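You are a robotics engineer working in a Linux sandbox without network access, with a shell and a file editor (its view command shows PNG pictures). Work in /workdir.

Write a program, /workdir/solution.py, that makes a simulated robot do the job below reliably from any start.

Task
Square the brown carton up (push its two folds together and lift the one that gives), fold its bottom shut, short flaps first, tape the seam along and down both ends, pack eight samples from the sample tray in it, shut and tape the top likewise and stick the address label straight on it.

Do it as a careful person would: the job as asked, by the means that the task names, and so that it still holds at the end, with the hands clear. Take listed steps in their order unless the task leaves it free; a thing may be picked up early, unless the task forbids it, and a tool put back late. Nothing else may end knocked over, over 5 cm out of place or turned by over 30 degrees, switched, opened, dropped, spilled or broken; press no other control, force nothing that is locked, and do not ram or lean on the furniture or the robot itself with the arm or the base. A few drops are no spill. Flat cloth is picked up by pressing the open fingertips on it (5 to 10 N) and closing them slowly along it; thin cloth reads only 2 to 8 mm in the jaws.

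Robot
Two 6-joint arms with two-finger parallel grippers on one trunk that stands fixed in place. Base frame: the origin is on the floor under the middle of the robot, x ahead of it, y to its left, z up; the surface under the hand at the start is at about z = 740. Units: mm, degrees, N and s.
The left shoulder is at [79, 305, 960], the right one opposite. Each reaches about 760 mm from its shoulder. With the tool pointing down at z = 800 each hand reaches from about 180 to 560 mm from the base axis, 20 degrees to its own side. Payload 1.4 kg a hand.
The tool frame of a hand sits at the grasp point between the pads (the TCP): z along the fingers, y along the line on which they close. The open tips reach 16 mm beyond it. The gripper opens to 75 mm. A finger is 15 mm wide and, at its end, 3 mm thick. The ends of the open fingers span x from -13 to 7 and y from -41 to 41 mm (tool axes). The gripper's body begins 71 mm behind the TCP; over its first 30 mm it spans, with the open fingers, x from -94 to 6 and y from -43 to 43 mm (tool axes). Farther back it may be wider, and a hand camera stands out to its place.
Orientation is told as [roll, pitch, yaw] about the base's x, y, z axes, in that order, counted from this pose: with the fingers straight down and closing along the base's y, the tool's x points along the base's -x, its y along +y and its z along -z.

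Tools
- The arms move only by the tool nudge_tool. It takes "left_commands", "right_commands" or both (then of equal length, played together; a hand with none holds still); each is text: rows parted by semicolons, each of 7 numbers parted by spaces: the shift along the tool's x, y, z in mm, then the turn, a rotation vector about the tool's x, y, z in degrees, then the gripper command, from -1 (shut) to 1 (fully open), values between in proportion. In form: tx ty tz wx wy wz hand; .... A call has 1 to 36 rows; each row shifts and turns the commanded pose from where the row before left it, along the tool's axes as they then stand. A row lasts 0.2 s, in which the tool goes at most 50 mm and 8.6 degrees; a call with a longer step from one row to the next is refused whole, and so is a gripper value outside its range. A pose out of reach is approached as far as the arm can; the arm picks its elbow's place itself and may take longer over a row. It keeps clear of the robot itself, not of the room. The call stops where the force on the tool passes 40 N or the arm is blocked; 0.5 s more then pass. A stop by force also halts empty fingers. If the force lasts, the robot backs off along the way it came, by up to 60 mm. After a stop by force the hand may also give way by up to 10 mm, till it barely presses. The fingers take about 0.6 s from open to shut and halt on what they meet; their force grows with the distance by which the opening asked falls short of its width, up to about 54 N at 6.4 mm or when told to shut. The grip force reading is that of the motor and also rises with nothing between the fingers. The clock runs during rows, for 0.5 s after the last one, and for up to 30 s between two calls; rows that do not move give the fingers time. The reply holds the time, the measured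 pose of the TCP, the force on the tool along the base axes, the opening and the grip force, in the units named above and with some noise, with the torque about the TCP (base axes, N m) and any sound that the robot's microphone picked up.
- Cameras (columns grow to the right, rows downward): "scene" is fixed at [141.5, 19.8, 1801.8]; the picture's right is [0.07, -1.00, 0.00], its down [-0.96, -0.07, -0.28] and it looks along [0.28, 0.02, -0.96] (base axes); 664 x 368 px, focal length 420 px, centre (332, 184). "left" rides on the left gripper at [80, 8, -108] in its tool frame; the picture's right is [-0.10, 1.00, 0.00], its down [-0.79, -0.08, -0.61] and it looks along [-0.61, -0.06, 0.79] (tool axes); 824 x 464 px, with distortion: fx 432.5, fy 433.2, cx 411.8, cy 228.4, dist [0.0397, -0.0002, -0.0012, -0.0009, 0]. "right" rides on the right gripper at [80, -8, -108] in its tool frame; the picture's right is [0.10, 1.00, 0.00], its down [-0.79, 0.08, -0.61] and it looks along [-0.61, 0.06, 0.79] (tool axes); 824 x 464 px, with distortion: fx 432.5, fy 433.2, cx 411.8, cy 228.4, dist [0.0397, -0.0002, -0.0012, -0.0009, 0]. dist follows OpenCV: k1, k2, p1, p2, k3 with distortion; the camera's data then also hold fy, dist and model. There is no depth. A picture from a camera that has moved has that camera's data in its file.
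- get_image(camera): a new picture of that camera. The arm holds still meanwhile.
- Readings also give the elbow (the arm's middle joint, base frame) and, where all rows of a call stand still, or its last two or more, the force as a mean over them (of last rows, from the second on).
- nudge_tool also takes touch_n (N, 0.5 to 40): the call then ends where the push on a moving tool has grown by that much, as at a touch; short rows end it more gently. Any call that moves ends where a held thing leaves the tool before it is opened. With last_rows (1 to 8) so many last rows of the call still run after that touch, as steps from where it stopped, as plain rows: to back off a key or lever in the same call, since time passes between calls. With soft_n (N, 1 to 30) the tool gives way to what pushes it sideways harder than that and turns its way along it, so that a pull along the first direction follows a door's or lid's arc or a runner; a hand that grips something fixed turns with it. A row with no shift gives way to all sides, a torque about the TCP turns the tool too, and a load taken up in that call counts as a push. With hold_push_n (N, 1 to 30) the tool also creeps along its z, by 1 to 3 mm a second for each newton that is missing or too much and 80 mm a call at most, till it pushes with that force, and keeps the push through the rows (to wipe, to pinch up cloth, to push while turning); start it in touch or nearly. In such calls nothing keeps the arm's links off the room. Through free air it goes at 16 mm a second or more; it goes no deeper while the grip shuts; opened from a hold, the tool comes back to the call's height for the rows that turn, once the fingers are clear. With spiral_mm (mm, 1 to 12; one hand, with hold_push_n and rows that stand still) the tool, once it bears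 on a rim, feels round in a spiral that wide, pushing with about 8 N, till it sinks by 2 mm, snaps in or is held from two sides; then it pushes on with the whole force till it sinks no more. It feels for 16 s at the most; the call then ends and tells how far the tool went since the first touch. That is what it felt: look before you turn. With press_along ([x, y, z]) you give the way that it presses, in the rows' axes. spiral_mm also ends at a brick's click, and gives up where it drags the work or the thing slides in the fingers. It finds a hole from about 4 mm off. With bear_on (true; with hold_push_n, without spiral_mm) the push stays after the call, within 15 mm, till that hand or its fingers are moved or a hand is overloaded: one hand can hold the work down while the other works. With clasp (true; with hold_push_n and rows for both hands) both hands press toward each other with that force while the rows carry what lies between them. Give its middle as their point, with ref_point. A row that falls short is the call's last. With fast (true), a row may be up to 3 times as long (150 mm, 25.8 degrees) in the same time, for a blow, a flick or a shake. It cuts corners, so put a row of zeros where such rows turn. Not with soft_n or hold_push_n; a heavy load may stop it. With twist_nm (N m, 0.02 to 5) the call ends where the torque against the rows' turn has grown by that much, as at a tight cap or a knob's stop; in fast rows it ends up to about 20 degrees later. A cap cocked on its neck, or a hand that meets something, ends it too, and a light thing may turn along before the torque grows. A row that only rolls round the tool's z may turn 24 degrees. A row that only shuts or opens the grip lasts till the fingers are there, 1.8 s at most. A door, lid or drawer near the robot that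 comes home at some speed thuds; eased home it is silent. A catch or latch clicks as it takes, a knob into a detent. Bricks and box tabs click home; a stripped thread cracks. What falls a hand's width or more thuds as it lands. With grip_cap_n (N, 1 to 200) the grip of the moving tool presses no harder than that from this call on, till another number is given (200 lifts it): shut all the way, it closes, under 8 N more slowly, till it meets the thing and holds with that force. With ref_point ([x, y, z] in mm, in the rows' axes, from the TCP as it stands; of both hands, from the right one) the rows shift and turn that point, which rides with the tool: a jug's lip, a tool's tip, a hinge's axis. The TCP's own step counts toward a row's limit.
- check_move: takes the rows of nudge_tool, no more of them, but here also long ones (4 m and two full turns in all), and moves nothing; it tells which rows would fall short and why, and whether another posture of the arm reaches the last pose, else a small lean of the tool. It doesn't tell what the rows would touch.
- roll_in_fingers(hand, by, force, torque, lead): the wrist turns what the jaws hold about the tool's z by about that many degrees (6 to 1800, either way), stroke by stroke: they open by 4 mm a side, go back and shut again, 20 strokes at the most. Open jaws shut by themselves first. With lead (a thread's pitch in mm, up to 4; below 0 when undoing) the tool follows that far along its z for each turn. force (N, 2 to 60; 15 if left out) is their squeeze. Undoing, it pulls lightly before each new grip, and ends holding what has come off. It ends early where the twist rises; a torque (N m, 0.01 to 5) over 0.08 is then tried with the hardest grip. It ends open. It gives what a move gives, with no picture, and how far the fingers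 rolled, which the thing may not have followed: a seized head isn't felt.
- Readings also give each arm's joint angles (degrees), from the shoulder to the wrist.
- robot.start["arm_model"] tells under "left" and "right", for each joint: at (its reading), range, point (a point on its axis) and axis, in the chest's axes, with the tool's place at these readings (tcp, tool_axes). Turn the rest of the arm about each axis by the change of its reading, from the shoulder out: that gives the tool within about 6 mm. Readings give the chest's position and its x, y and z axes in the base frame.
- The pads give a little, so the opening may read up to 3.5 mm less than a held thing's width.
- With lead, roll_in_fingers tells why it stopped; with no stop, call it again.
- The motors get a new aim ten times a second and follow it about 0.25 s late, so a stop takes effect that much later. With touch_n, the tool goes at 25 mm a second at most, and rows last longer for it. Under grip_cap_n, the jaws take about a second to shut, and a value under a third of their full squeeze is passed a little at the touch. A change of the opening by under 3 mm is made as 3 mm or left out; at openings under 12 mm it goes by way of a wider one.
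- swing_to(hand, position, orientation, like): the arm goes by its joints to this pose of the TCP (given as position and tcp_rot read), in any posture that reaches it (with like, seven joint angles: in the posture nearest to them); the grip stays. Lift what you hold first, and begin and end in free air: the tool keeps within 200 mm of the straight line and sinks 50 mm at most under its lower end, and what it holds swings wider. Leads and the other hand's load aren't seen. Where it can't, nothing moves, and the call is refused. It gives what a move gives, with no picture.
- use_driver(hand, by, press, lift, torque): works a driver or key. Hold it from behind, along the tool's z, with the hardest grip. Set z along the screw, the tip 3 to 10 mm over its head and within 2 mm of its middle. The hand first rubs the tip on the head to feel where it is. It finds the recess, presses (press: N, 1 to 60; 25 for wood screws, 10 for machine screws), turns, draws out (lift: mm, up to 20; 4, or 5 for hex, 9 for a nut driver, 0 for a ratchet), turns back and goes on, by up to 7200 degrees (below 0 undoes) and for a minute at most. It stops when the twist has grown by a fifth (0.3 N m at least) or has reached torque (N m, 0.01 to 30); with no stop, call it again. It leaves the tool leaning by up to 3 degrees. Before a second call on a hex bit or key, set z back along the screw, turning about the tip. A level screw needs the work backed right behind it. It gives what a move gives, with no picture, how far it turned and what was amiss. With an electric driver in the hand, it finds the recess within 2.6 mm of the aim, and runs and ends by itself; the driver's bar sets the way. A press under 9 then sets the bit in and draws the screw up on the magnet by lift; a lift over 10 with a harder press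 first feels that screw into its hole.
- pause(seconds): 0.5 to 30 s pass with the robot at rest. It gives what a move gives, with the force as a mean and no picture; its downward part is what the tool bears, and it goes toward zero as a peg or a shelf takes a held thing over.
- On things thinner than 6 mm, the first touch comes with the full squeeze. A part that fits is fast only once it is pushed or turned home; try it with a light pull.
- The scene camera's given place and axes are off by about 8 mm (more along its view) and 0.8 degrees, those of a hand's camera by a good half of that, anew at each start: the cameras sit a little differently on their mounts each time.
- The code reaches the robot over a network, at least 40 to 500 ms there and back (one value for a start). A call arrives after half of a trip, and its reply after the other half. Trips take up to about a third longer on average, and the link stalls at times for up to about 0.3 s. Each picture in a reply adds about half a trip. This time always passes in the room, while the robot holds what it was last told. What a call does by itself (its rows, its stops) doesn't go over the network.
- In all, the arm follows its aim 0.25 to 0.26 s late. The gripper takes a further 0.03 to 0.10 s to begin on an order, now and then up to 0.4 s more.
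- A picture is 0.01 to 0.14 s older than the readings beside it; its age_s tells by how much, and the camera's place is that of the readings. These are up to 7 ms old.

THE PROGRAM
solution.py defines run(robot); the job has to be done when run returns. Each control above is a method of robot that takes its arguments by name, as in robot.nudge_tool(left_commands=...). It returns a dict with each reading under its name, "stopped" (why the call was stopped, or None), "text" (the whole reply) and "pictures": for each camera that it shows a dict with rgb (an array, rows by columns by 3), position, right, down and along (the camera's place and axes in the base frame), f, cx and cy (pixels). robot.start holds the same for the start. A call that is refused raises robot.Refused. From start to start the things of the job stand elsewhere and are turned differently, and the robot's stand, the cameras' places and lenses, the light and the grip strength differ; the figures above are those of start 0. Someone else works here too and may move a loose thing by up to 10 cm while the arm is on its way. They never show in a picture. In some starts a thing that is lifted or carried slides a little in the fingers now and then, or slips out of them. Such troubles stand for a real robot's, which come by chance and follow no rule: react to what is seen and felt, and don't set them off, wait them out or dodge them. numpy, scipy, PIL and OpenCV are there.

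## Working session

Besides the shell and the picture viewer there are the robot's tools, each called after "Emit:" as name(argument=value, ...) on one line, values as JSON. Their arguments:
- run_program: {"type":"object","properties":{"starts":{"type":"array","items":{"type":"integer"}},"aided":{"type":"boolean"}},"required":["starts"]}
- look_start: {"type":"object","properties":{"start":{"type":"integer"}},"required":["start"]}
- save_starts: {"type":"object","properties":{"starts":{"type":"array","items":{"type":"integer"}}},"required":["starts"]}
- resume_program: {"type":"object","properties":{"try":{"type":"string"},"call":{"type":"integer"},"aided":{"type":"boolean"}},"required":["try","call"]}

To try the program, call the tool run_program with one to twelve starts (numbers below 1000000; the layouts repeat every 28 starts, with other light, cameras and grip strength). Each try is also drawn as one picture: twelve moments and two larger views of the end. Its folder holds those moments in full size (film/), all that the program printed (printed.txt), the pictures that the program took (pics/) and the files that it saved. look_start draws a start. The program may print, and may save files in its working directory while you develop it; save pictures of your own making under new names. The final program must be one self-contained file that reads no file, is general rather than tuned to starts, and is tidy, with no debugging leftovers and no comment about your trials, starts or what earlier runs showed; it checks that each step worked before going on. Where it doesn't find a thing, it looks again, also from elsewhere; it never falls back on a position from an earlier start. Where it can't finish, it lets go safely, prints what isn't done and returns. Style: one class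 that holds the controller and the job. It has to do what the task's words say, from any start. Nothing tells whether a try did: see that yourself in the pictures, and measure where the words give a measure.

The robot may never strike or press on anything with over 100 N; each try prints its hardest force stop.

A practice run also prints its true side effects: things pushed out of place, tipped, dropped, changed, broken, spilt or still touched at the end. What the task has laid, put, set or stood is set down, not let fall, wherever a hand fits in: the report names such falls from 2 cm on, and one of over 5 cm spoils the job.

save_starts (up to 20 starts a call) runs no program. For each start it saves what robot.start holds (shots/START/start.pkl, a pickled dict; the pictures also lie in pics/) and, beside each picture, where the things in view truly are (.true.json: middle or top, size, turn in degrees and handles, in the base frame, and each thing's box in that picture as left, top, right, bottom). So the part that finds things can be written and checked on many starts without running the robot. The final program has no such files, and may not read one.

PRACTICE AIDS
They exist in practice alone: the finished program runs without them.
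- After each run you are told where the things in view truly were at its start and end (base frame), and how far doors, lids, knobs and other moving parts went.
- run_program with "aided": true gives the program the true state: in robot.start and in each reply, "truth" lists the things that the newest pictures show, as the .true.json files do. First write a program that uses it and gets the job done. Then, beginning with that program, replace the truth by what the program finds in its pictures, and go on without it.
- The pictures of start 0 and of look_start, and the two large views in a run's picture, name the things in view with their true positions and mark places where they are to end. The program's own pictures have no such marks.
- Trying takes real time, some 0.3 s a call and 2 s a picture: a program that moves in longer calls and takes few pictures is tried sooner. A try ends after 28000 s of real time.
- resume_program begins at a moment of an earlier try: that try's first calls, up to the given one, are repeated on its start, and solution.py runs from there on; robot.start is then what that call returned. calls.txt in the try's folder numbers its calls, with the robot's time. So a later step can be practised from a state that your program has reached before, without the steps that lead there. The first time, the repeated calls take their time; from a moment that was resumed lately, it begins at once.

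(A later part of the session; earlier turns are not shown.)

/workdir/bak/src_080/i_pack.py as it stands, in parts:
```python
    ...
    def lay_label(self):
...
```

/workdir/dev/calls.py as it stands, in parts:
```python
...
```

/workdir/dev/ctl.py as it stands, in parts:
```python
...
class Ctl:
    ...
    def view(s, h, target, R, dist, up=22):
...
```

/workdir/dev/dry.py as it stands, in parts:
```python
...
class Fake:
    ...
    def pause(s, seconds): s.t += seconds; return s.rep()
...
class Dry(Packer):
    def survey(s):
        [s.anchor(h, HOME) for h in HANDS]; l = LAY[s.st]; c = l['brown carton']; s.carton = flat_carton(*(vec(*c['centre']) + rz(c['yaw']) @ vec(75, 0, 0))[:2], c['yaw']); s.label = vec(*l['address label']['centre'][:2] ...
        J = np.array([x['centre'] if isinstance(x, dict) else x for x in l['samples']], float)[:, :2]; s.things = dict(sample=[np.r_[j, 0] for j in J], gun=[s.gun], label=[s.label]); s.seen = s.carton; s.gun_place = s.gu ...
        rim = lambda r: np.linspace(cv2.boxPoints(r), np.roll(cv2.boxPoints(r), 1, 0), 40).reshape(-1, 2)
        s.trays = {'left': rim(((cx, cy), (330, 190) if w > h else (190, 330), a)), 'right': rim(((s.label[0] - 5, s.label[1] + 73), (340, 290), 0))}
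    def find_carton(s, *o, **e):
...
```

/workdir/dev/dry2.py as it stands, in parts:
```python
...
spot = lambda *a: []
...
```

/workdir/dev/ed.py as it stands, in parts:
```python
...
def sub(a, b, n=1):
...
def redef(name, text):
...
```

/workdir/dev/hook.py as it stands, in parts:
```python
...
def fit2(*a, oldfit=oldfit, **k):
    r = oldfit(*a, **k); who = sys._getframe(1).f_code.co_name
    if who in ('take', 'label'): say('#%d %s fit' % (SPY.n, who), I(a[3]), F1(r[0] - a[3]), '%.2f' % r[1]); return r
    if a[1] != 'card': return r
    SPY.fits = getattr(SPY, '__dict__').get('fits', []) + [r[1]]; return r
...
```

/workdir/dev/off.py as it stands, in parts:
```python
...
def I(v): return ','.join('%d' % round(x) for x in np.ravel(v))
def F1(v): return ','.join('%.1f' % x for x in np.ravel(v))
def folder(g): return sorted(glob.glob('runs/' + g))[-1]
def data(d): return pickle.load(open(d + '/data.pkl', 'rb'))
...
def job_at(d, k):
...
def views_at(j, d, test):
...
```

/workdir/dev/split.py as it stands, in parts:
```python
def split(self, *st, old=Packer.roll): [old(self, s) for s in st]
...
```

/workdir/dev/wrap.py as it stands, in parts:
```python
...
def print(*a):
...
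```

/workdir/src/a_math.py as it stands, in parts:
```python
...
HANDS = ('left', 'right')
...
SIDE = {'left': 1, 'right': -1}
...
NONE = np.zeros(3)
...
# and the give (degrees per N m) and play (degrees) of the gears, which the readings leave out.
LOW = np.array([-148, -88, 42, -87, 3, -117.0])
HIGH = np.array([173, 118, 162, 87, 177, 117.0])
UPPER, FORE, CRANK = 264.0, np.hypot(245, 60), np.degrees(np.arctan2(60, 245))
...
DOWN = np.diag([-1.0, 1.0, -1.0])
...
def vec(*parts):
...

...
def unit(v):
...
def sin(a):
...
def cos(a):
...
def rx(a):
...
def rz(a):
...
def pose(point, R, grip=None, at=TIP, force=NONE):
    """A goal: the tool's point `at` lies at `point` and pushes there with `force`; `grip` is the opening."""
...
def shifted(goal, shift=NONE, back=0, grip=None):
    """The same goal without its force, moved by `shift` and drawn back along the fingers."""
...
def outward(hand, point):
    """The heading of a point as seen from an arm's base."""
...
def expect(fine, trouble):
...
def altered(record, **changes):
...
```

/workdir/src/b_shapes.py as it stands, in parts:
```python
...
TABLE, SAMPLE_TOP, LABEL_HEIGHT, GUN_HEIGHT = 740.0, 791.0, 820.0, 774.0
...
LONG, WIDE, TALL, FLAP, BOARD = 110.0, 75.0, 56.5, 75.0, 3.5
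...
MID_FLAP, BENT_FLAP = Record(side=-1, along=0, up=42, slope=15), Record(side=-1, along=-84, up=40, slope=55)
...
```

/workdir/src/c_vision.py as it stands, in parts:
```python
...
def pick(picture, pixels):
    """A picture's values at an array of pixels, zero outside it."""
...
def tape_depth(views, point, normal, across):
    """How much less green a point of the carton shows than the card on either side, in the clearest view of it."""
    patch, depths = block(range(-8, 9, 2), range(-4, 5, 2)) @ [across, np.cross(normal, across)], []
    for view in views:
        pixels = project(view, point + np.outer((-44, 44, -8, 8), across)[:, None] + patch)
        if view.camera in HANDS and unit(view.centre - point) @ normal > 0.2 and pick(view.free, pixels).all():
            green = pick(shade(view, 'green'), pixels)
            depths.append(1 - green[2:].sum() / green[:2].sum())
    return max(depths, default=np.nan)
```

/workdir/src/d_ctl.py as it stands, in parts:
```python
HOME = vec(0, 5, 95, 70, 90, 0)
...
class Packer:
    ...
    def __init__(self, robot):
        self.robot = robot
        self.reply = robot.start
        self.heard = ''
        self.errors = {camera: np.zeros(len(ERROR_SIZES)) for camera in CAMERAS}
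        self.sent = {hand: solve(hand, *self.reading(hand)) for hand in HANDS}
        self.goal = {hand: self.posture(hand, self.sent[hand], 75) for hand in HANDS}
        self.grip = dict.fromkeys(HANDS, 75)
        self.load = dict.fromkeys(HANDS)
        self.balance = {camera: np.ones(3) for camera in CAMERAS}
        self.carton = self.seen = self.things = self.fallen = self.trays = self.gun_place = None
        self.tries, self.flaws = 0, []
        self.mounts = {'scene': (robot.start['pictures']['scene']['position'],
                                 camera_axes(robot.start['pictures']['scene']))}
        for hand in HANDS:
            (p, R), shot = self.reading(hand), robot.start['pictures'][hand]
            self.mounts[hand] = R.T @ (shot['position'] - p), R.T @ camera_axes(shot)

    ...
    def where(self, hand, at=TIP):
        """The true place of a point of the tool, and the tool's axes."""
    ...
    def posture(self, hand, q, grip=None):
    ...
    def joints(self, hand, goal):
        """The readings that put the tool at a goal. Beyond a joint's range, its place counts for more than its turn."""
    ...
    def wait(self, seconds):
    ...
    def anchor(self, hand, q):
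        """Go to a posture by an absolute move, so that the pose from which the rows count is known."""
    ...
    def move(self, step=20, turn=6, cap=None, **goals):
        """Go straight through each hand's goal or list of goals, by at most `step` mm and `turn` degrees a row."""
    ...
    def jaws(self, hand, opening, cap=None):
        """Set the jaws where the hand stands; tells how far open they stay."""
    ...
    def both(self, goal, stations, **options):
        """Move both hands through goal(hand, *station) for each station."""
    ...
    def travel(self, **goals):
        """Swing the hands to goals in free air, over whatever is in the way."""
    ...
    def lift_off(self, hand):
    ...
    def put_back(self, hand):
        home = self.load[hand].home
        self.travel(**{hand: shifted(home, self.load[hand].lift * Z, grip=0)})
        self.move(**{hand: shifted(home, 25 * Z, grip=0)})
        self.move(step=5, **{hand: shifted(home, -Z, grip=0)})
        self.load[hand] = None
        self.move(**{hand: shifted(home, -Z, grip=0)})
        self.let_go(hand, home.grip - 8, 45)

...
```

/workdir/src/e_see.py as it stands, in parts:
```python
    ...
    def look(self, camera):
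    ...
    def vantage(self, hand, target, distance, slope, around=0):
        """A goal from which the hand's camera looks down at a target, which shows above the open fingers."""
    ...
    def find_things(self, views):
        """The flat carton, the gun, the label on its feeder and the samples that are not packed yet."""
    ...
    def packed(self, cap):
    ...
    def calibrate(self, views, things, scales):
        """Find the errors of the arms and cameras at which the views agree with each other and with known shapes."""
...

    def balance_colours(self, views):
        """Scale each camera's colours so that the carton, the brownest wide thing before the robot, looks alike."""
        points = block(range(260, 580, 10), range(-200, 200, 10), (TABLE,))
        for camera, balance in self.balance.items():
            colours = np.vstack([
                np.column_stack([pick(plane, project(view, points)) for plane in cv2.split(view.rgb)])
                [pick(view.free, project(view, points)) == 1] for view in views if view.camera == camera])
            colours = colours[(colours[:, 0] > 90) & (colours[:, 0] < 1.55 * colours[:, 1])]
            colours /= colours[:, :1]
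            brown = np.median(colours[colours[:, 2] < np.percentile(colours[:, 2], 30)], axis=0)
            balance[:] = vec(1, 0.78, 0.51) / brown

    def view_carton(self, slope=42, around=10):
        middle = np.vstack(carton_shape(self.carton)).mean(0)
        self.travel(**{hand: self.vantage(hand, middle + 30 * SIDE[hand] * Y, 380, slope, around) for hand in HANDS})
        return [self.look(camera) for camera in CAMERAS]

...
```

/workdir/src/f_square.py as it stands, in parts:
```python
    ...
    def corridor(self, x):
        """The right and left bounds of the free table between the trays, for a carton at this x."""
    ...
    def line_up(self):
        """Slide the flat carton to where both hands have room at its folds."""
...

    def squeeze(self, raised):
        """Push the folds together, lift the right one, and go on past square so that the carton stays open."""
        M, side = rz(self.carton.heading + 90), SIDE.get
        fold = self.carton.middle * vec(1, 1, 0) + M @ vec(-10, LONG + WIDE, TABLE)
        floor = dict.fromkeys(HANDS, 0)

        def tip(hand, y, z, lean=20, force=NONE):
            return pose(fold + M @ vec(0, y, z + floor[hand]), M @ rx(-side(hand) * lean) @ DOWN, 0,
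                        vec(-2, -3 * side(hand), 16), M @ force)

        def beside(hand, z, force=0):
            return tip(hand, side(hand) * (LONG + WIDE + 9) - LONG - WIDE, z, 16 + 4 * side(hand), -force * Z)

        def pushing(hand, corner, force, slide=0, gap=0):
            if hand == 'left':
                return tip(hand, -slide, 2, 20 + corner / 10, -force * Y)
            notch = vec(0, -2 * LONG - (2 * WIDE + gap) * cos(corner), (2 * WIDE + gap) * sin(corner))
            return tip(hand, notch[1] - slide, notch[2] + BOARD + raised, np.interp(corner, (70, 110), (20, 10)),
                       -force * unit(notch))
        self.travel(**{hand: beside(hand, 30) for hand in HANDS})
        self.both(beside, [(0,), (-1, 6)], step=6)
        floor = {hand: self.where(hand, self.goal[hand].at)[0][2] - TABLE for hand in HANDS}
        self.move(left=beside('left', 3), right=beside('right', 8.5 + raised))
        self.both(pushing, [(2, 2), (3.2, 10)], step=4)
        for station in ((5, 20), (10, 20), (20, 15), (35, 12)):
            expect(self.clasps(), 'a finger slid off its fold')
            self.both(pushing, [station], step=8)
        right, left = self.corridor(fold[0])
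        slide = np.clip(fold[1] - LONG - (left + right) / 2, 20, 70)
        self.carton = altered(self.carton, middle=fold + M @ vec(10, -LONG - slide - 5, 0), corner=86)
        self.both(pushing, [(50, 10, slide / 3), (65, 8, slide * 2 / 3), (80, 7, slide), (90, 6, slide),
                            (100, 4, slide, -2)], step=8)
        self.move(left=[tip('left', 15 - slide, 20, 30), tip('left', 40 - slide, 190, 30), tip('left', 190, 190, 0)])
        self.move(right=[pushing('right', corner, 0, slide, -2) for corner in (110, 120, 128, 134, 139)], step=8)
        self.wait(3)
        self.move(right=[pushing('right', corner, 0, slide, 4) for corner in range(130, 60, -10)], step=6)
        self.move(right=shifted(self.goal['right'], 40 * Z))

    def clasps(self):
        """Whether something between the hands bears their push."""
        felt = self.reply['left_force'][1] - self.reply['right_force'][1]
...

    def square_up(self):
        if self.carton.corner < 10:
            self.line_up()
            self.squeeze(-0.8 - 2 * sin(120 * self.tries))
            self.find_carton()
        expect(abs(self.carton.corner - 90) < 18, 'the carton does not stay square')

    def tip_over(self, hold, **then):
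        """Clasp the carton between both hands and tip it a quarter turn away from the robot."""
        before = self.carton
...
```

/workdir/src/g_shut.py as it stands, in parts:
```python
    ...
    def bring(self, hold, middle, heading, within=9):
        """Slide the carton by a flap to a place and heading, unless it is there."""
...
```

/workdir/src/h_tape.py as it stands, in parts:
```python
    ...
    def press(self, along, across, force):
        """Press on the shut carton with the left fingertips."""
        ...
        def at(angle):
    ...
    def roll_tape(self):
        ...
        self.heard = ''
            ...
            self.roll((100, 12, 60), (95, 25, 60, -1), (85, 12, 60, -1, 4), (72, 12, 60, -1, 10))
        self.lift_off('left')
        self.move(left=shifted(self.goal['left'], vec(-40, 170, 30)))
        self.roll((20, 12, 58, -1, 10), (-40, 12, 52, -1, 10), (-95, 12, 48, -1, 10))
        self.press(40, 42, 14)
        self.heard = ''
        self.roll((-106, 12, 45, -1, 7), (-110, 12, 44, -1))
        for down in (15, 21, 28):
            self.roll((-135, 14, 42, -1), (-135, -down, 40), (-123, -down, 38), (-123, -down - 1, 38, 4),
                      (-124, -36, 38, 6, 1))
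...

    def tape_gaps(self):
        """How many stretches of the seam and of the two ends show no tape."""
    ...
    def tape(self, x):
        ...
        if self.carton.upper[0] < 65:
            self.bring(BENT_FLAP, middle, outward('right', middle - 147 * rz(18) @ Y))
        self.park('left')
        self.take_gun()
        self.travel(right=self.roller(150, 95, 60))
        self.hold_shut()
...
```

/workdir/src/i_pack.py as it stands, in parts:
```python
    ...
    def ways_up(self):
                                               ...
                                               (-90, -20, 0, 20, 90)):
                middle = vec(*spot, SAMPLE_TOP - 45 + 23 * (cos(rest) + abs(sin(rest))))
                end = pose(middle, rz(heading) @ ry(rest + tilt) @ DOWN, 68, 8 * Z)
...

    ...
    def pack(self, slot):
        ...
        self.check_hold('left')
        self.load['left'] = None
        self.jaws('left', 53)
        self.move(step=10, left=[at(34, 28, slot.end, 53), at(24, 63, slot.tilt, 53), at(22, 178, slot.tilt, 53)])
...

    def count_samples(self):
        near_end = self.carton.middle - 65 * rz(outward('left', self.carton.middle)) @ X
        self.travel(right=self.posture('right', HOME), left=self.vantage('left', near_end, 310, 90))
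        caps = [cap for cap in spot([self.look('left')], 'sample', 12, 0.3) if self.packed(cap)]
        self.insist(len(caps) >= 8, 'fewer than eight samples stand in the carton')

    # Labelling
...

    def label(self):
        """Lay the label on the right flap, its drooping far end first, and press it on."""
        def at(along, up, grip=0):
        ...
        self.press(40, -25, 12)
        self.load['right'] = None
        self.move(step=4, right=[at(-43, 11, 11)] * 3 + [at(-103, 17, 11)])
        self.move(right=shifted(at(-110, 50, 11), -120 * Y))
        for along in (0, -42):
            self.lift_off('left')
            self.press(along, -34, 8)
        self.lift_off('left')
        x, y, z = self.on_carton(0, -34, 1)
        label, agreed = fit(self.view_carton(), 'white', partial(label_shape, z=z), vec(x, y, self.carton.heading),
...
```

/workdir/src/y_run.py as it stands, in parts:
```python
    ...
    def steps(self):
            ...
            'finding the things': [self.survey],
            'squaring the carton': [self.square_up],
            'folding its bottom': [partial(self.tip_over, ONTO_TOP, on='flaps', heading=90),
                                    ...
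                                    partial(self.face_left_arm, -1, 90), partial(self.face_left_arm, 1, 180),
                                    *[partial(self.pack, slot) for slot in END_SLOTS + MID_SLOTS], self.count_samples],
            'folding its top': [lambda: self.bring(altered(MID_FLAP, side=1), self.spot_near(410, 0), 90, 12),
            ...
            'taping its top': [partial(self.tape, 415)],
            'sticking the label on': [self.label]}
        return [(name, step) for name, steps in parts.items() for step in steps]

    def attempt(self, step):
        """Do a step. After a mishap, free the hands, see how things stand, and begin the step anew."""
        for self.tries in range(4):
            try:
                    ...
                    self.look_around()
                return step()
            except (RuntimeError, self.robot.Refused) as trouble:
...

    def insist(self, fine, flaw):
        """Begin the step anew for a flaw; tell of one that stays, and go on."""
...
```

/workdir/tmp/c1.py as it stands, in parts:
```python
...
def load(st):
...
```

```bash
cd /workdir && cat > tmp/s.py <<'E'
exec(open('/workdir/dev/off.py').read()); n = 0
for d in sorted(glob.glob('runs/0[5-9]*')):
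    try: D = data(d)
    except Exception: continue
    for c in D:
        if not isinstance(c, dict) or 'r' not in c: break
        n += c['call'] == 'nudge_tool'
        for l in c['r']['text'].splitlines():
            if 'out of reach' in l and "body" not in l: print(d[5:], c['n'], c['at'], l[:5], l[62:190], {h[0]: I(np.delete(c['r'][h + '_joint angles'], 2)) for h in HANDS if l.startswith(h)})
print(n)
for c in data(folder('087_start45')):
    if c['n'] in (495, 496): print(*[l for l in c['r']['text'].splitlines() if not l.startswith(('left', 'chest', 'truth'))], sep='; ')
E
python tmp/s.py | cut -c1-900 | tail -30; for s in 085_start29 085_start32 087_start43 087_start45; do python dev/calls.py $s 140 560 | grep -A1 -e 'put_back' | grep -B2 let_go | cut -c1-70; done
```

```text
076_start22 153 roll:962 right  15 (row 15: the arm would meet the other arm; short by 5.0 mm and 0.0 degrees) {'r': '15,48,46,68,15,84'}
087_start43 335 pack:1242 left  7 (row 7: joint 4 at its end (1 is at the shoulder); short by 7.0 mm and 1.0 degrees) {'l': '21,43,45,88,88,1'}
087_start45 496 let_go:664 right  1 (row 1: the arm can't take that pose from this posture; short by 0.0 mm and 3.0 degrees) {'r': '3,21,131,8,90,2'}
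7544
time: 1340.6; right_position: [382.7, -283.6, 775.9]; right_tcp_rot: [0.5, -19.5, 0.4]; right_force: [-1.1, 0.6, 1.6]; right_torque: [-0.21, -0.76, 0.11]; right_grip_width: 21.8; right_grip_force: 59.5; right_joint angles: [2.8, 21.5, 0.0, 130.6, 8.4, 90.3, 2.2]; right_elbow: [177.2, -294.0, 1206.1]; right joints allow a turn about the tool's z of: [120.0, -120.0]
time: 1342.6; right_position: [383.4, -284.6, 776.5]; right_tcp_rot: [0.2, -19.7, 0.7]; right_force: [0.4, 0.2, 0.4]; right_mean force: [-0.29, -0.11, -0.3]; right_torque: [-0.02, -0.01, -0.01]; right_grip_width: 51.8; right_grip_force: 0.0; right_joint angles: [2.8, 21.4, 0.0, 130.6, 8.3, 90.5, 1.9]; right_elbow: [176.1, -293.9, 1206.0]; right hand out of reach, approached as far as the arm can: row 1 (row 1: the arm can't take that pose from this posture; short by 0.0 mm and 3.0 degrees); right joints allow a turn about the tool's z of: [120.0, -120.0]
181 put_back:666 R 367,-388,774 e0,0,2 F0,-1,-3 w22 bt:2 
182 put_back:668 R 368,-389,772 e1,0,0 F1,-1,4 w22 bt:2 
183 let_go:642 R 368,-389,773 e1,0,1 F0,0,0 w52 bt:2 
--
456 put_back:666 R 367,-391,771 e0,-2,-1 F0,0,-2 w22 bb:90 lw:90 bt:90
457 put_back:668 R 367,-392,770 e1,-3,-2 F0,-1,8 w22 bb:90 lw:90 bt:90
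458 let_go:642 R 368,-392,771 e1,-3,-1 F0,0,0 w52 bb:90 lw:90 bt:90 lt
191 put_back:666 R 326,-382,771 e1,1,-1 F-2,0,-2 w22 bt:2 
192 put_back:668 R 327,-382,770 e1,1,-2 F1,-1,10 w22 bt:2 
193 let_go:642 R 325,-382,768 e0,1,-4 F-1,1,1 w52 bt:2 
--
483 put_back:666 R 327,-383,771 e0,0,-1 F-1,0,0 w22 lw:90 bb:90 bt:90 
484 put_back:668 R 327,-383,770 e0,0,-2 F0,-1,10 w22 lw:90 bb:90 bt:90
485 let_go:642 R 326,-383,770 e-1,0,-2 F-2,1,1 w52 lw:90 bb:90 bt:90 l
180 put_back:689 R 468,-382,775 e0,2,3 F0,0,-4 w22 fb:90 
181 put_back:691 R 468,-382,774 e1,2,2 F-5,-1,4 w22 fb:90 
182 let_go:664 R 468,-383,775 e1,1,3 F-1,1,-1 w52 fb:90 
--
343 put_back:689 L 431,306,752 e0,-1,8 F3,-1,14 w43 lt:1 ft:1 
344 put_back:691 L 431,306,752 e0,-1,8 F0,-1,13 w43 lt:1 ft:1 
345 let_go:664 L 430,306,746 e-1,-1,2 F0,0,0 w56 lt:1 ft:1 
--
527 put_back:689 R 468,-383,777 e1,1,5 F0,0,-3 w22 bb:90 bt:90 ft:90 l
528 put_back:691 R 466,-383,774 e-1,2,2 F-2,-1,3 w22 bb:90 bt:90 ft:90
529 let_go:664 R 466,-383,775 e-1,1,3 F0,1,0 w52 bb:90 bt:90 ft:90 lw:
180 put_back:689 R 366,-287,777 e6,-1,5 F-4,0,2 w22 bt:1 bb:90 
181 put_back:691 R 366,-288,775 e6,-1,3 F-1,0,4 w22 bt:1 bb:90 
182 let_go:664 R 367,-288,776 e7,-2,4 F-1,0,0 w52 bt:1 bb:90 
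--
494 put_back:689 R 373,-285,777 e13,1,5 F-3,0,2 w22 bb:90 lw:90 bt:90 
495 put_back:691 R 373,-285,776 e13,1,4 F-1,1,2 w22 bb:90 lw:90 bt:90 
496 let_go:664 R 374,-286,776 e14,0,4 F0,0,0 w52 bb:90 lw:90 bt:90 lt:
--
546 put_back:689 R 359,-285,775 e-1,2,3 F-4,0,3 w22 lw:90 bb:90 bt:90 
547 put_back:691 R 360,-285,775 e0,1,3 F1,1,11 w22 lw:90 bb:90 bt:90 l
548 let_go:664 R 361,-285,776 e1,1,4 F0,0,0 w52 lw:90 bb:90 bt:90 lt:9
```

```bash
cd /workdir && cat > tmp/e.py <<'E'
exec(open('/workdir/dev/ed.py').read())
sub("162, 87, 177, 117.0])", "162, 85.5, 177, 116.0])")
sub("[-148, -88, 42, -87, 3, -117.0]", "[-148, -88, 42, -86, 3, -116.0]")
redef('shade', '''
def colours(view):
    return cv2.split(cv2.GaussianBlur(view.rgb * np.float32(view.balance), (0, 0), 0.8))


def shade(view, colour):
    """A picture that is above zero where the view has this colour."""
    if colour not in view.shades:
        r, g, b = colours(view)
        red = np.minimum(0.75 * r - 2 * g + b, r - 1.3 * b) - 3
        shades = {'red': red, 'card': np.minimum(r - 1.55 * b - 3, -red), 'white': np.minimum(g - 150, b - 0.75 * r),
                  'tray': np.minimum(1.1 * b - r, 140 - g)}
        view.shades = {name: np.int8(np.ceil(picture).clip(-127, 127)) for name, picture in shades.items()}
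    return view.shades[colour]
''')
sub("""            green = pick(shade(view, 'green'), pixels)
""", """            r, g, _ = colours(view)
            green = pick(g / (r + 1), pixels)
""")
s = open('src/e_see.py').read(); a = s.index('    def balance_colours'); b = s.index('    def view_carton')
import re
open('src/e_see.py', 'w').write(s[:a] + re.sub(r"(?<!_)(?<!'s )colours", 'tints', s[a:b]) + s[b:])
sub("""        self.move(step=5, **{hand: shifted(home, -Z, grip=0)})
        self.load[hand] = None
        self.move(**{hand: shifted(home, -Z, grip=0)})""", """        self.move(step=5, **{hand: shifted(home, 2 * Z, grip=0)})
        self.load[hand] = None
        self.move(**{hand: shifted(home, 2 * Z, grip=0)})""")
sub("SAMPLE_TOP - 45 + 23", "SAMPLE_TOP - 48 + 23")
redef('count_samples', '''
    def count_samples(self):
        self.travel(right=self.posture('right', HOME), left=self.vantage('left', self.carton.middle, 305, 88, -100))
        caps = [cap for cap in spot([self.look('left')], 'sample', 12, 0.3) if self.packed(cap)]
        self.insist(len(caps) >= 8, 'fewer than eight samples stand in the carton')
''')
sub("""        self.load['left'] = None
        self.jaws('left', 53)""", """        self.load['left'], self.delivered = None, True
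        self.jaws('left', 53)""")
sub("""    def label(self):
        \"\"\"Lay the label on the right flap, its drooping far end first, and press it on.\"\"\"""", """    def lay_label(self):
        \"\"\"Lay the label on the right flap, its drooping far end first, and hold that down while the fingers leave.\"\"\"""")
sub("""        self.load['right'] = None
        self.move(step=4, right=[at(-43""", """        self.load['right'], self.delivered = None, True
        self.move(step=4, right=[at(-43""")
sub("""        for along in (0, -42):
            self.lift_off('left')
            self.press(along, -34, 8)
        self.lift_off('left')
""", """        self.lift_off('left')

    def press_label(self):
        for along in (0, -42):
            self.press(along, -34, 8)
            self.lift_off('left')
""")
sub("[self.label]}", "[self.lay_label, self.press_label]}")
sub('''        """Do a step. After a mishap, free the hands, see how things stand, and begin the step anew."""
''', '''        """Do a step. After a mishap, free the hands, look, and begin anew, unless the step's load is delivered."""
        self.delivered = False
''')
sub("                return step()", "                return self.delivered or step()")
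sub("self.tries, self.flaws = 0, []", "self.tries, self.delivered, self.flaws = 0, False, []")
sub("""            self.bring(BENT_FLAP, middle, outward('right', middle - 147 * rz(18) @ Y))
""", """            self.bring(BENT_FLAP, middle, outward('right', middle - 147 * rz(18) @ Y))
        elif not self.tape_gaps() and min(self.carton.upper[::2]) > 80:
            return
""")
redef('squeeze', '''
    def squeeze(self, raised):
        """Push the folds together, lift the right one, and hold it past square till the creases have set."""
        M, side, start = rz(self.carton.heading + 90), SIDE.get, self.carton.corner
        fold = self.carton.middle * vec(1, 1, 0) + M @ vec(-10, LONG + WIDE * cos(start), TABLE)
        floor = dict.fromkeys(HANDS, 0 if start < 10 else 2)

        def tip(hand, y, z, lean=20, force=NONE):
            return pose(fold + M @ vec(0, y, z + floor[hand]), M @ rx(-side(hand) * lean) @ DOWN, 0,
                        vec(-2, -3 * side(hand), 16), M @ force)

        def beside(hand, z, force=0):
            return tip(hand, side(hand) * (LONG + WIDE + 9) - LONG - WIDE, z, 16 + 4 * side(hand), -force * Z)

        def pushing(hand, corner, force, slide=0, gap=0):
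            if hand == 'left':
                return tip(hand, max(gap, 0) - slide, 2 + max(gap, 0), 20 + corner / 10, -force * Y)
            notch = vec(0, -2 * LONG - (2 * WIDE + gap) * cos(corner), (2 * WIDE + gap) * sin(corner))
            return tip(hand, notch[1] - slide, notch[2] + BOARD + raised, np.interp(corner, (70, 110), (20, 10)),
                       -force * unit(notch))
        if start < 10:
            self.travel(**{hand: beside(hand, 30) for hand in HANDS})
            self.both(beside, [(0,), (-1, 6)], step=6)
            floor = {hand: self.where(hand, self.goal[hand].at)[0][2] - TABLE for hand in HANDS}
            self.move(left=beside('left', 3), right=beside('right', 8.5 + raised))
            self.both(pushing, [(2, 2), (3.2, 10)], step=4)
        else:
            self.travel(left=pushing('left', start, 0, 0, 15), right=pushing('right', start, 0, 20, 15))
            self.both(pushing, [(start, 0), (start, 4)], step=4)
        for station in ((5, 20), (10, 20), (20, 15), (35, 12)):
            if station[0] > start:
                expect(self.clasps(), 'a finger slid off its fold')
                self.both(pushing, [station], step=8)
        right, left = self.corridor(fold[0])
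        slide = np.clip(fold[1] - LONG - (left + right) / 2, 20, 70) * (start < 10)
        self.carton = altered(self.carton, middle=fold + M @ vec(10, -LONG - slide - 5, 0), corner=86)
        rest = [(50, 10, slide / 3), (65, 8, slide * 2 / 3), (80, 7, slide), (90, 6, slide), (100, 4, slide, -2)]
        self.both(pushing, [station for station in rest if station[0] > start], step=8)
        self.move(left=[tip('left', 15 - slide, 20, 30), tip('left', 40 - slide, 190, 30), tip('left', 190, 190, 0)])
        self.move(right=[pushing('right', corner, 0, slide, -2) for corner in (110, 120, 128, 134, 139)], step=8)
        self.wait(25)
        self.move(right=[pushing('right', corner, 0, slide, 4) for corner in range(130, 60, -10)], step=6)
        self.move(right=shifted(self.goal['right'], 40 * Z))
''')
redef('square_up', '''
    def square_up(self):
        if self.carton.corner < 10:
            self.line_up()
        if self.carton.corner < 82:
            self.squeeze(-0.8 - 2 * sin(120 * self.tries))
            self.find_carton()
        expect(abs(self.carton.corner - 90) < 10 + 5 * self.tries, 'the carton does not stay square')
''')
sub("who in ('take', 'label')", "who in ('take', 'press_label')")
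sub("s.label = vec(", "s.label = vec(")
E
python tmp/e.py; cp dev/hook.py dev/hook0.py; grep -n -A12 "def balance_colours" src/e_see.py | head -14; cat > tmp/s.py <<'E'
exec(open('/workdir/dev/off.py').read())
import resource
d = folder('087_start43'); j = job_at(d, 0); old = j.things
def r(s): print(s, '%.1f s' % time.process_time(), resource.getrusage(0).ru_maxrss // 1024, 'MB')
r('start'); j.carton = j.trays = None
V = views_at(j, d, lambda c: c['at'].startswith('survey')); r('views')
f = j.find_things(V); r('find'); print({k: F1(np.array(sorted(map(tuple, f[k]))) - sorted(map(tuple, old[k]))) for k in f})
j.calibrate(V, [(n, x) for n in f for x in f[n]], (4, 2, 1)); r('cal2')
E
python tmp/s.py; python dev/dry.py 1 2 21
cat >> dev/hook.py <<'E'
j = job; j.carton = j.seen = altered(j.carton, middle=vec(459, 58, 814), heading=-92.9, corner=69.2); SPY.n = 88; SPY.fits = []; j.reply = SPY.pause(seconds=.5) if 0 else j.reply
for h in HANDS: j.anchor(h, j.joints(h, j.vantage(h, vec(459, 58, 814) + 30 * SIDE[h] * Y, 380, 42, 10)))
E
python dev/mk.py 1 3 087_start49; cp dev/hook0.py dev/hook.py
```

```text
137:    def balance_colours(self, views):
138-        """Scale each camera's colours so that the carton, the brownest wide thing before the robot, looks alike."""
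139-        points = block(range(260, 580, 10), range(-200, 200, 10), (TABLE,))
140-        for camera, balance in self.balance.items():
141-            tints = np.vstack([
142-                np.column_stack([pick(plane, project(view, points)) for plane in cv2.split(view.rgb)])
143-                [pick(view.free, project(view, points)) == 1] for view in views if view.camera == camera])
144-            tints = tints[(tints[:, 0] > 90) & (tints[:, 0] < 1.55 * tints[:, 1])]
145-            tints /= tints[:, :1]
146-            brown = np.median(tints[tints[:, 2] < np.percentile(tints[:, 2], 30)], axis=0)
147-            balance[:] = vec(1, 0.78, 0.51) / brown
148-
149-    def view_carton(self, slope=42, around=10):
start 0.7 s 98 MB
views 2.0 s 181 MB
find 8.9 s 270 MB
{'carton': '-0.0,-0.0,-0.0', 'gun': '-0.0,-0.0,-0.0', 'label': '0.0,0.0,0.0', 'sample': '-0.0,-0.0,-0.0,-0.0,0.0,0.0,-0.0,0.0,-0.1,-0.0,0.0,0.0,-0.0,0.0,0.0,-0.0,0.0,0.0,-0.0,-0.0,0.0,-0.0,0.0,0.0'}
cal2 21.4 s 345 MB
t 110.79999999999998
1 square_up:972/squeeze:944 r roll 21:-3
1 square_up:972/squeeze:958 r turn J3- 21:9
1 square_up:972/squeeze:960 r turn J3- 21:9
2 tip_over:1004 r feeder 21:-4
resume runs/087_start49 call 60
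```

Emit:
resume_program(try="087_start49", call=88, aided=true)

```text
start 49: the program ran to its end; ended at 341 s after 35 calls; force stops 0; side effects: none; picture: runs/088_start49/film.png
truly, at the start (base frame, mm): brown carton middle [489.0, 149.0, 742.0], turned -98.0 degrees; sample middle [513.0, 385.0, 768.0], turned -86.0 degrees; brown carton inside top [440.0, 156.0, 818.0], turned -98.0 degrees; sample middle [505.0, 469.0, 768.0], turned -93.0 degrees; sample middle [591.0, 393.0, 768.0], turned -72.0 degrees; sample middle [427.0, 461.0, 768.0], turned -82.0 degrees; sample middle [583.0, 477.0, 768.0], turned -79.0 degrees; sample middle [350.0, 453.0, 768.0], turned -96.0 degrees; sample middle [358.0, 370.0, 768.0], turned -89.0 degrees; sample middle [436.0, 378.0, 768.0], turned -75.0 degrees; brown carton back bottom flap middle [376.0, 13.0, 751.0], turned to 0.0 degrees (shut 90.0, open 0.0); brown carton right bottom flap middle [375.0, -22.0, 744.0], turned to -0.0 degrees (shut 90.0, open 0.0); brown carton front bottom flap middle [396.0, 162.0, 742.0], turned to 0.0 degrees (shut 90.0, open 0.0); brown carton back wall middle [469.0, 1.0, 751.0], turned to 178.0 degrees (shut 90.0, open 0.0); brown carton left bottom flap middle [404.0, 196.0, 748.0], turned to 0.0 degrees (shut 90.0, open 0.0); brown carton left wall middle [494.0, 184.0, 748.0], turned to 2.0 degrees (shut 90.0, open 0.0)
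truly, at the end (base frame, mm): brown carton middle [335.0, 4.0, 871.0], turned -89.0 degrees; sample middle [513.0, 385.0, 768.0], turned -86.0 degrees; brown carton inside top [412.0, 6.0, 921.0], turned -89.0 degrees; sample middle [505.0, 469.0, 768.0], turned -93.0 degrees; sample middle [591.0, 393.0, 768.0], turned -72.0 degrees; sample middle [427.0, 461.0, 768.0], turned -82.0 degrees; sample middle [583.0, 477.0, 768.0], turned -79.0 degrees; sample middle [350.0, 453.0, 768.0], turned -96.0 degrees; sample middle [358.0, 370.0, 768.0], turned -89.0 degrees; sample middle [436.0, 378.0, 768.0], turned -75.0 degrees; address label middle [485.0, -364.0, 820.0], turned -90.0 degrees; brown carton front bottom flap middle [335.0, 4.0, 965.0], turned to 0.6 degrees (shut 90.0, open 0.0); brown carton left bottom flap middle [409.0, 78.0, 927.0], turned to 84.8 degrees (shut 90.0, open 0.0); brown carton right bottom flap middle [415.0, -70.0, 926.0], turned to 86.1 degrees (shut 90.0, open 0.0); brown carton left wall middle [409.0, 116.0, 871.0], turned to 88.2 degrees (shut 90.0, open 0.0); brown carton right wall middle [415.0, -108.0, 871.0], turned to 88.2 degrees (shut 90.0, open 0.0)
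truly, parts that move: brown carton back bottom flap turns from 90 (shut) to 0 (open) degrees: 0 at the start, 0 to 0 on the way, 0 at the end; brown carton right bottom flap turns from 90 (shut) to 0 (open) degrees: -0 at the start, -0 to 141.9 on the way, 86.1 at the end; brown carton front bottom flap turns from 90 (shut) to 0 (open) degrees: 0 at the start, 0 to 0.6 on the way, 0.6 at the end; brown carton back wall turns from 90 (shut) to 0 (open) degrees: 178 at the start, 45 to 178 on the way, 91.8 at the end; brown carton left bottom flap turns from 90 (shut) to 0 (open) degrees: 0 at the start, 0 to 139.9 on the way, 84.8 at the end; brown carton left wall turns from 90 (shut) to 0 (open) degrees: 2 at the start, 2 to 112 on the way, 88.2 at the end; brown carton left top flap turns from 90 (shut) to 0 (open) degrees: 0 at the start, 0 to 2.9 on the way, 1.3 at the end; brown carton front top flap turns from 90 (shut) to 0 (open) degrees: 0 at the start, 0 to 0 on the way, 0 at the end
3 #123 done
```

```bash
cd /workdir && ls && ls bak | tail -5 && cp -r src bak/src089 && wc -l src/* && cat dev/mk.py && cat dev/hook.py
```

```text
bak
dev
pics
runs
shots
solution.py
src
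start0
tmp
src083
src085
src087
src_080
src_082
  167 src/a_math.py
   98 src/b_shapes.py
  230 src/c_vision.py
  214 src/d_ctl.py
  171 src/e_see.py
  126 src/f_square.py
   85 src/g_shut.py
   99 src/h_tape.py
  116 src/i_pack.py
   58 src/y_run.py
 1364 total
# mk.py final | mk.py FIRST LAST [run-folder-glob]   (resume: state after stage FIRST-1 of that run)
import sys, glob, pickle, base64, zlib, os
os.chdir('/workdir'); src = ''.join(open(f).read() for f in sorted(glob.glob('src/*.py')))
if sys.argv[1] != 'final':
    a, b = int(sys.argv[1]), int(sys.argv[2]); st = None
    if a:
        d = glob.glob('runs/' + sys.argv[3])[0]; raw = pickle.load(open(d + '/states.pkl', 'rb'))[a - 1]; st = base64.b64encode(zlib.compress(raw)); print('resume', d, 'call', pickle.loads(raw)[0])
    src += open('dev/wrap.py').read() + 'FIRST, LAST, STATE = %d, %d, %r\nHOOK = %r\n' % (a, b, st, open('dev/hook.py').read())
open('solution.py', 'w').write(src); compile(src, 'solution.py', 'exec')
def after(job, name, fn):
    old = getattr(Packer, name)
    def g(self, *a, **k):
        r = old(self, *a, **k)
        try: fn(self, r, *a)
        except Exception as e: say('hook', name, repr(e))
        return r
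    g.__name__ = name; setattr(Packer, name, g)
def flaps(): return ' '.join('%s%s:%.0f' % (t['name'].split()[2][0], t['name'].split()[3][0], t['now']) for t in SPY.truth if t['name'].endswith(('flap', 'left wall')))
globals()['flaps'] = flaps
oldfit = fit
def fit2(*a, oldfit=oldfit, **k):
    r = oldfit(*a, **k); who = sys._getframe(1).f_code.co_name
    if who in ('take', 'press_label'): say('#%d %s fit' % (SPY.n, who), I(a[3]), F1(r[0] - a[3]), '%.2f' % r[1]); return r
    if a[1] != 'card': return r
    SPY.fits = getattr(SPY, '__dict__').get('fits', []) + [r[1]]; return r
globals()['fit'] = fit2
def fc(j, r, *a):
    c = j.carton; t = SPY.T('brown carton')
    say('#%d carton' % SPY.n, I(c.middle), 'hd %.1f cor %.1f' % (c.heading, c.corner), I(c.upper), 'ok %.2f/%d' % (max(SPY.fits), len(SPY.fits)), '| T', t and (I(t['centre']), t['yaw']), flaps()); SPY.fits = []
after(job, 'find_carton', fc)
def sv(j, r): say('gun', F1(j.thing('gun')), 'label', F1(j.thing('label')), 'corr', I(j.corridor(450))); SPY.fits = []
after(job, 'survey', sv)
def troll(truth):
    T = lambda n: ([t for t in truth if t['name'].endswith(n)] + [None])[0]
    g, c = T('red tape gun'), T('brown carton')
    if not (g and c): return '-'
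    hd = wrap(c['yaw'], 180); M = rz(hd); top = 927.5 if c['centre'][2] > 840 else 853.5
    C = vec(*c['centre'][:2], top + 3.5) - 76.75 * rz(c['yaw']) @ Y * (1 if c['centre'][2] < 840 else -1)
    a, b = (vec(*g['centre']) - C) @ M, (vec(*g['handles'][0]) - C) @ M; om = bearing((a[0] - b[0], b[2] - a[2])) + 10.4
    r = a + 140 * vec(cos(om), 0, -sin(om)) - 50 * vec(sin(om), 0, cos(om)); r[1] += (a[1] - b[1]) * 140 / 93
    return 'T om %.0f roller %s' % (om, I(r))
globals()['troll'] = troll
def rl(j, r, *a):
    c = SPY.T('brown carton'); M = rz(j.carton.heading)
    say('#%d roll' % SPY.n, I(a[-1]), 'rips', j.heard.count('rip'), 'lag', I(j.lag('right') @ M), 'F', I(np.array(j.reply['right_force']) @ M), 'snap' * j.heard.count('snap'), troll(SPY.truth), 'c', c and I([*c['centre'][:2], c['yaw']]), min([round(t['now']) for t in SPY.truth if t['name'].endswith('flap') and t['centre'][2] > 835] or [0]))
after(job, 'roll', rl)
def tmid():
    c = SPY.T('brown carton')
    return c and (vec(*c['centre']) - 76.75 * rz(c['yaw']) @ Y * (1 if c['centre'][2] < 840 else -1), rz(wrap(c['yaw'], 180)), c['yaw'])
globals()['tmid'] = tmid
def jars():
    if not tmid(): return ''
    C, M, _ = tmid(); return ' '.join(I([*((vec(*t['centre']) - C) @ M)[:2], t['centre'][2]]) + ('/%d' % t['tilt'] if t.get('tilt', 0) > 2 else '') for t in SPY.truth if t['name'] == 'sample' and norm((vec(*t['centre']) - C)[:2]) < 125)
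globals()['jars'] = jars
after(job, 'find_carton', lambda j, r, *a: jars() and say('   jars', jars()))
def lb(j, r, *a):
    t = SPY.T('address label')
    if t and tmid() and t['centre'][2] > 830: C, M, yaw = tmid(); say('   label', I((vec(*t['centre']) - C) @ M), 'yaw', wrap(t['yaw'] - yaw + 90, 180), t.get('tilt'), t.get('foot_top_z'))
after(job, 'find_carton', lb); after(job, 'press', lb)
def td(*a, old=tape_depth):
    r = old(*a); SPY.td = vars(SPY).get('td', []) + ['%.0f' % (1000 * r)]
    if len(SPY.td) == 14: say('   tape', *SPY.td[:8], '|', *SPY.td[8:11], '|', *SPY.td[11:]); SPY.td = []
    return r
globals()['tape_depth'] = td
def sp(views, name, tries=4, least=0.4, old=spot):
    r = old(views, name, tries, least)
    if tries == 12: say('   count', ['%.2f' % fit(views, 'red', cap_shape, p, vec(10, 10, 5), 8)[1] for p in r])
    return r
globals()['spot'] = sp
def la(j, r): say('#%d around' % SPY.n, {k: [I(p) for p in v] for k, v in j.things.items() if v}, j.fallen and (I(j.fallen.middle), I(bearing(j.fallen.attitude[:, 2])), I(j.fallen.attitude[2, 2])), '| T', {(I(t['centre']), t['yaw'], t['tilt']) for c in SPY.data[-12:] for t in c['r'].get('truth', []) if t['name'] == 'sample' and t['centre'][1] > 140})
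after(job, 'look_around', la)
```

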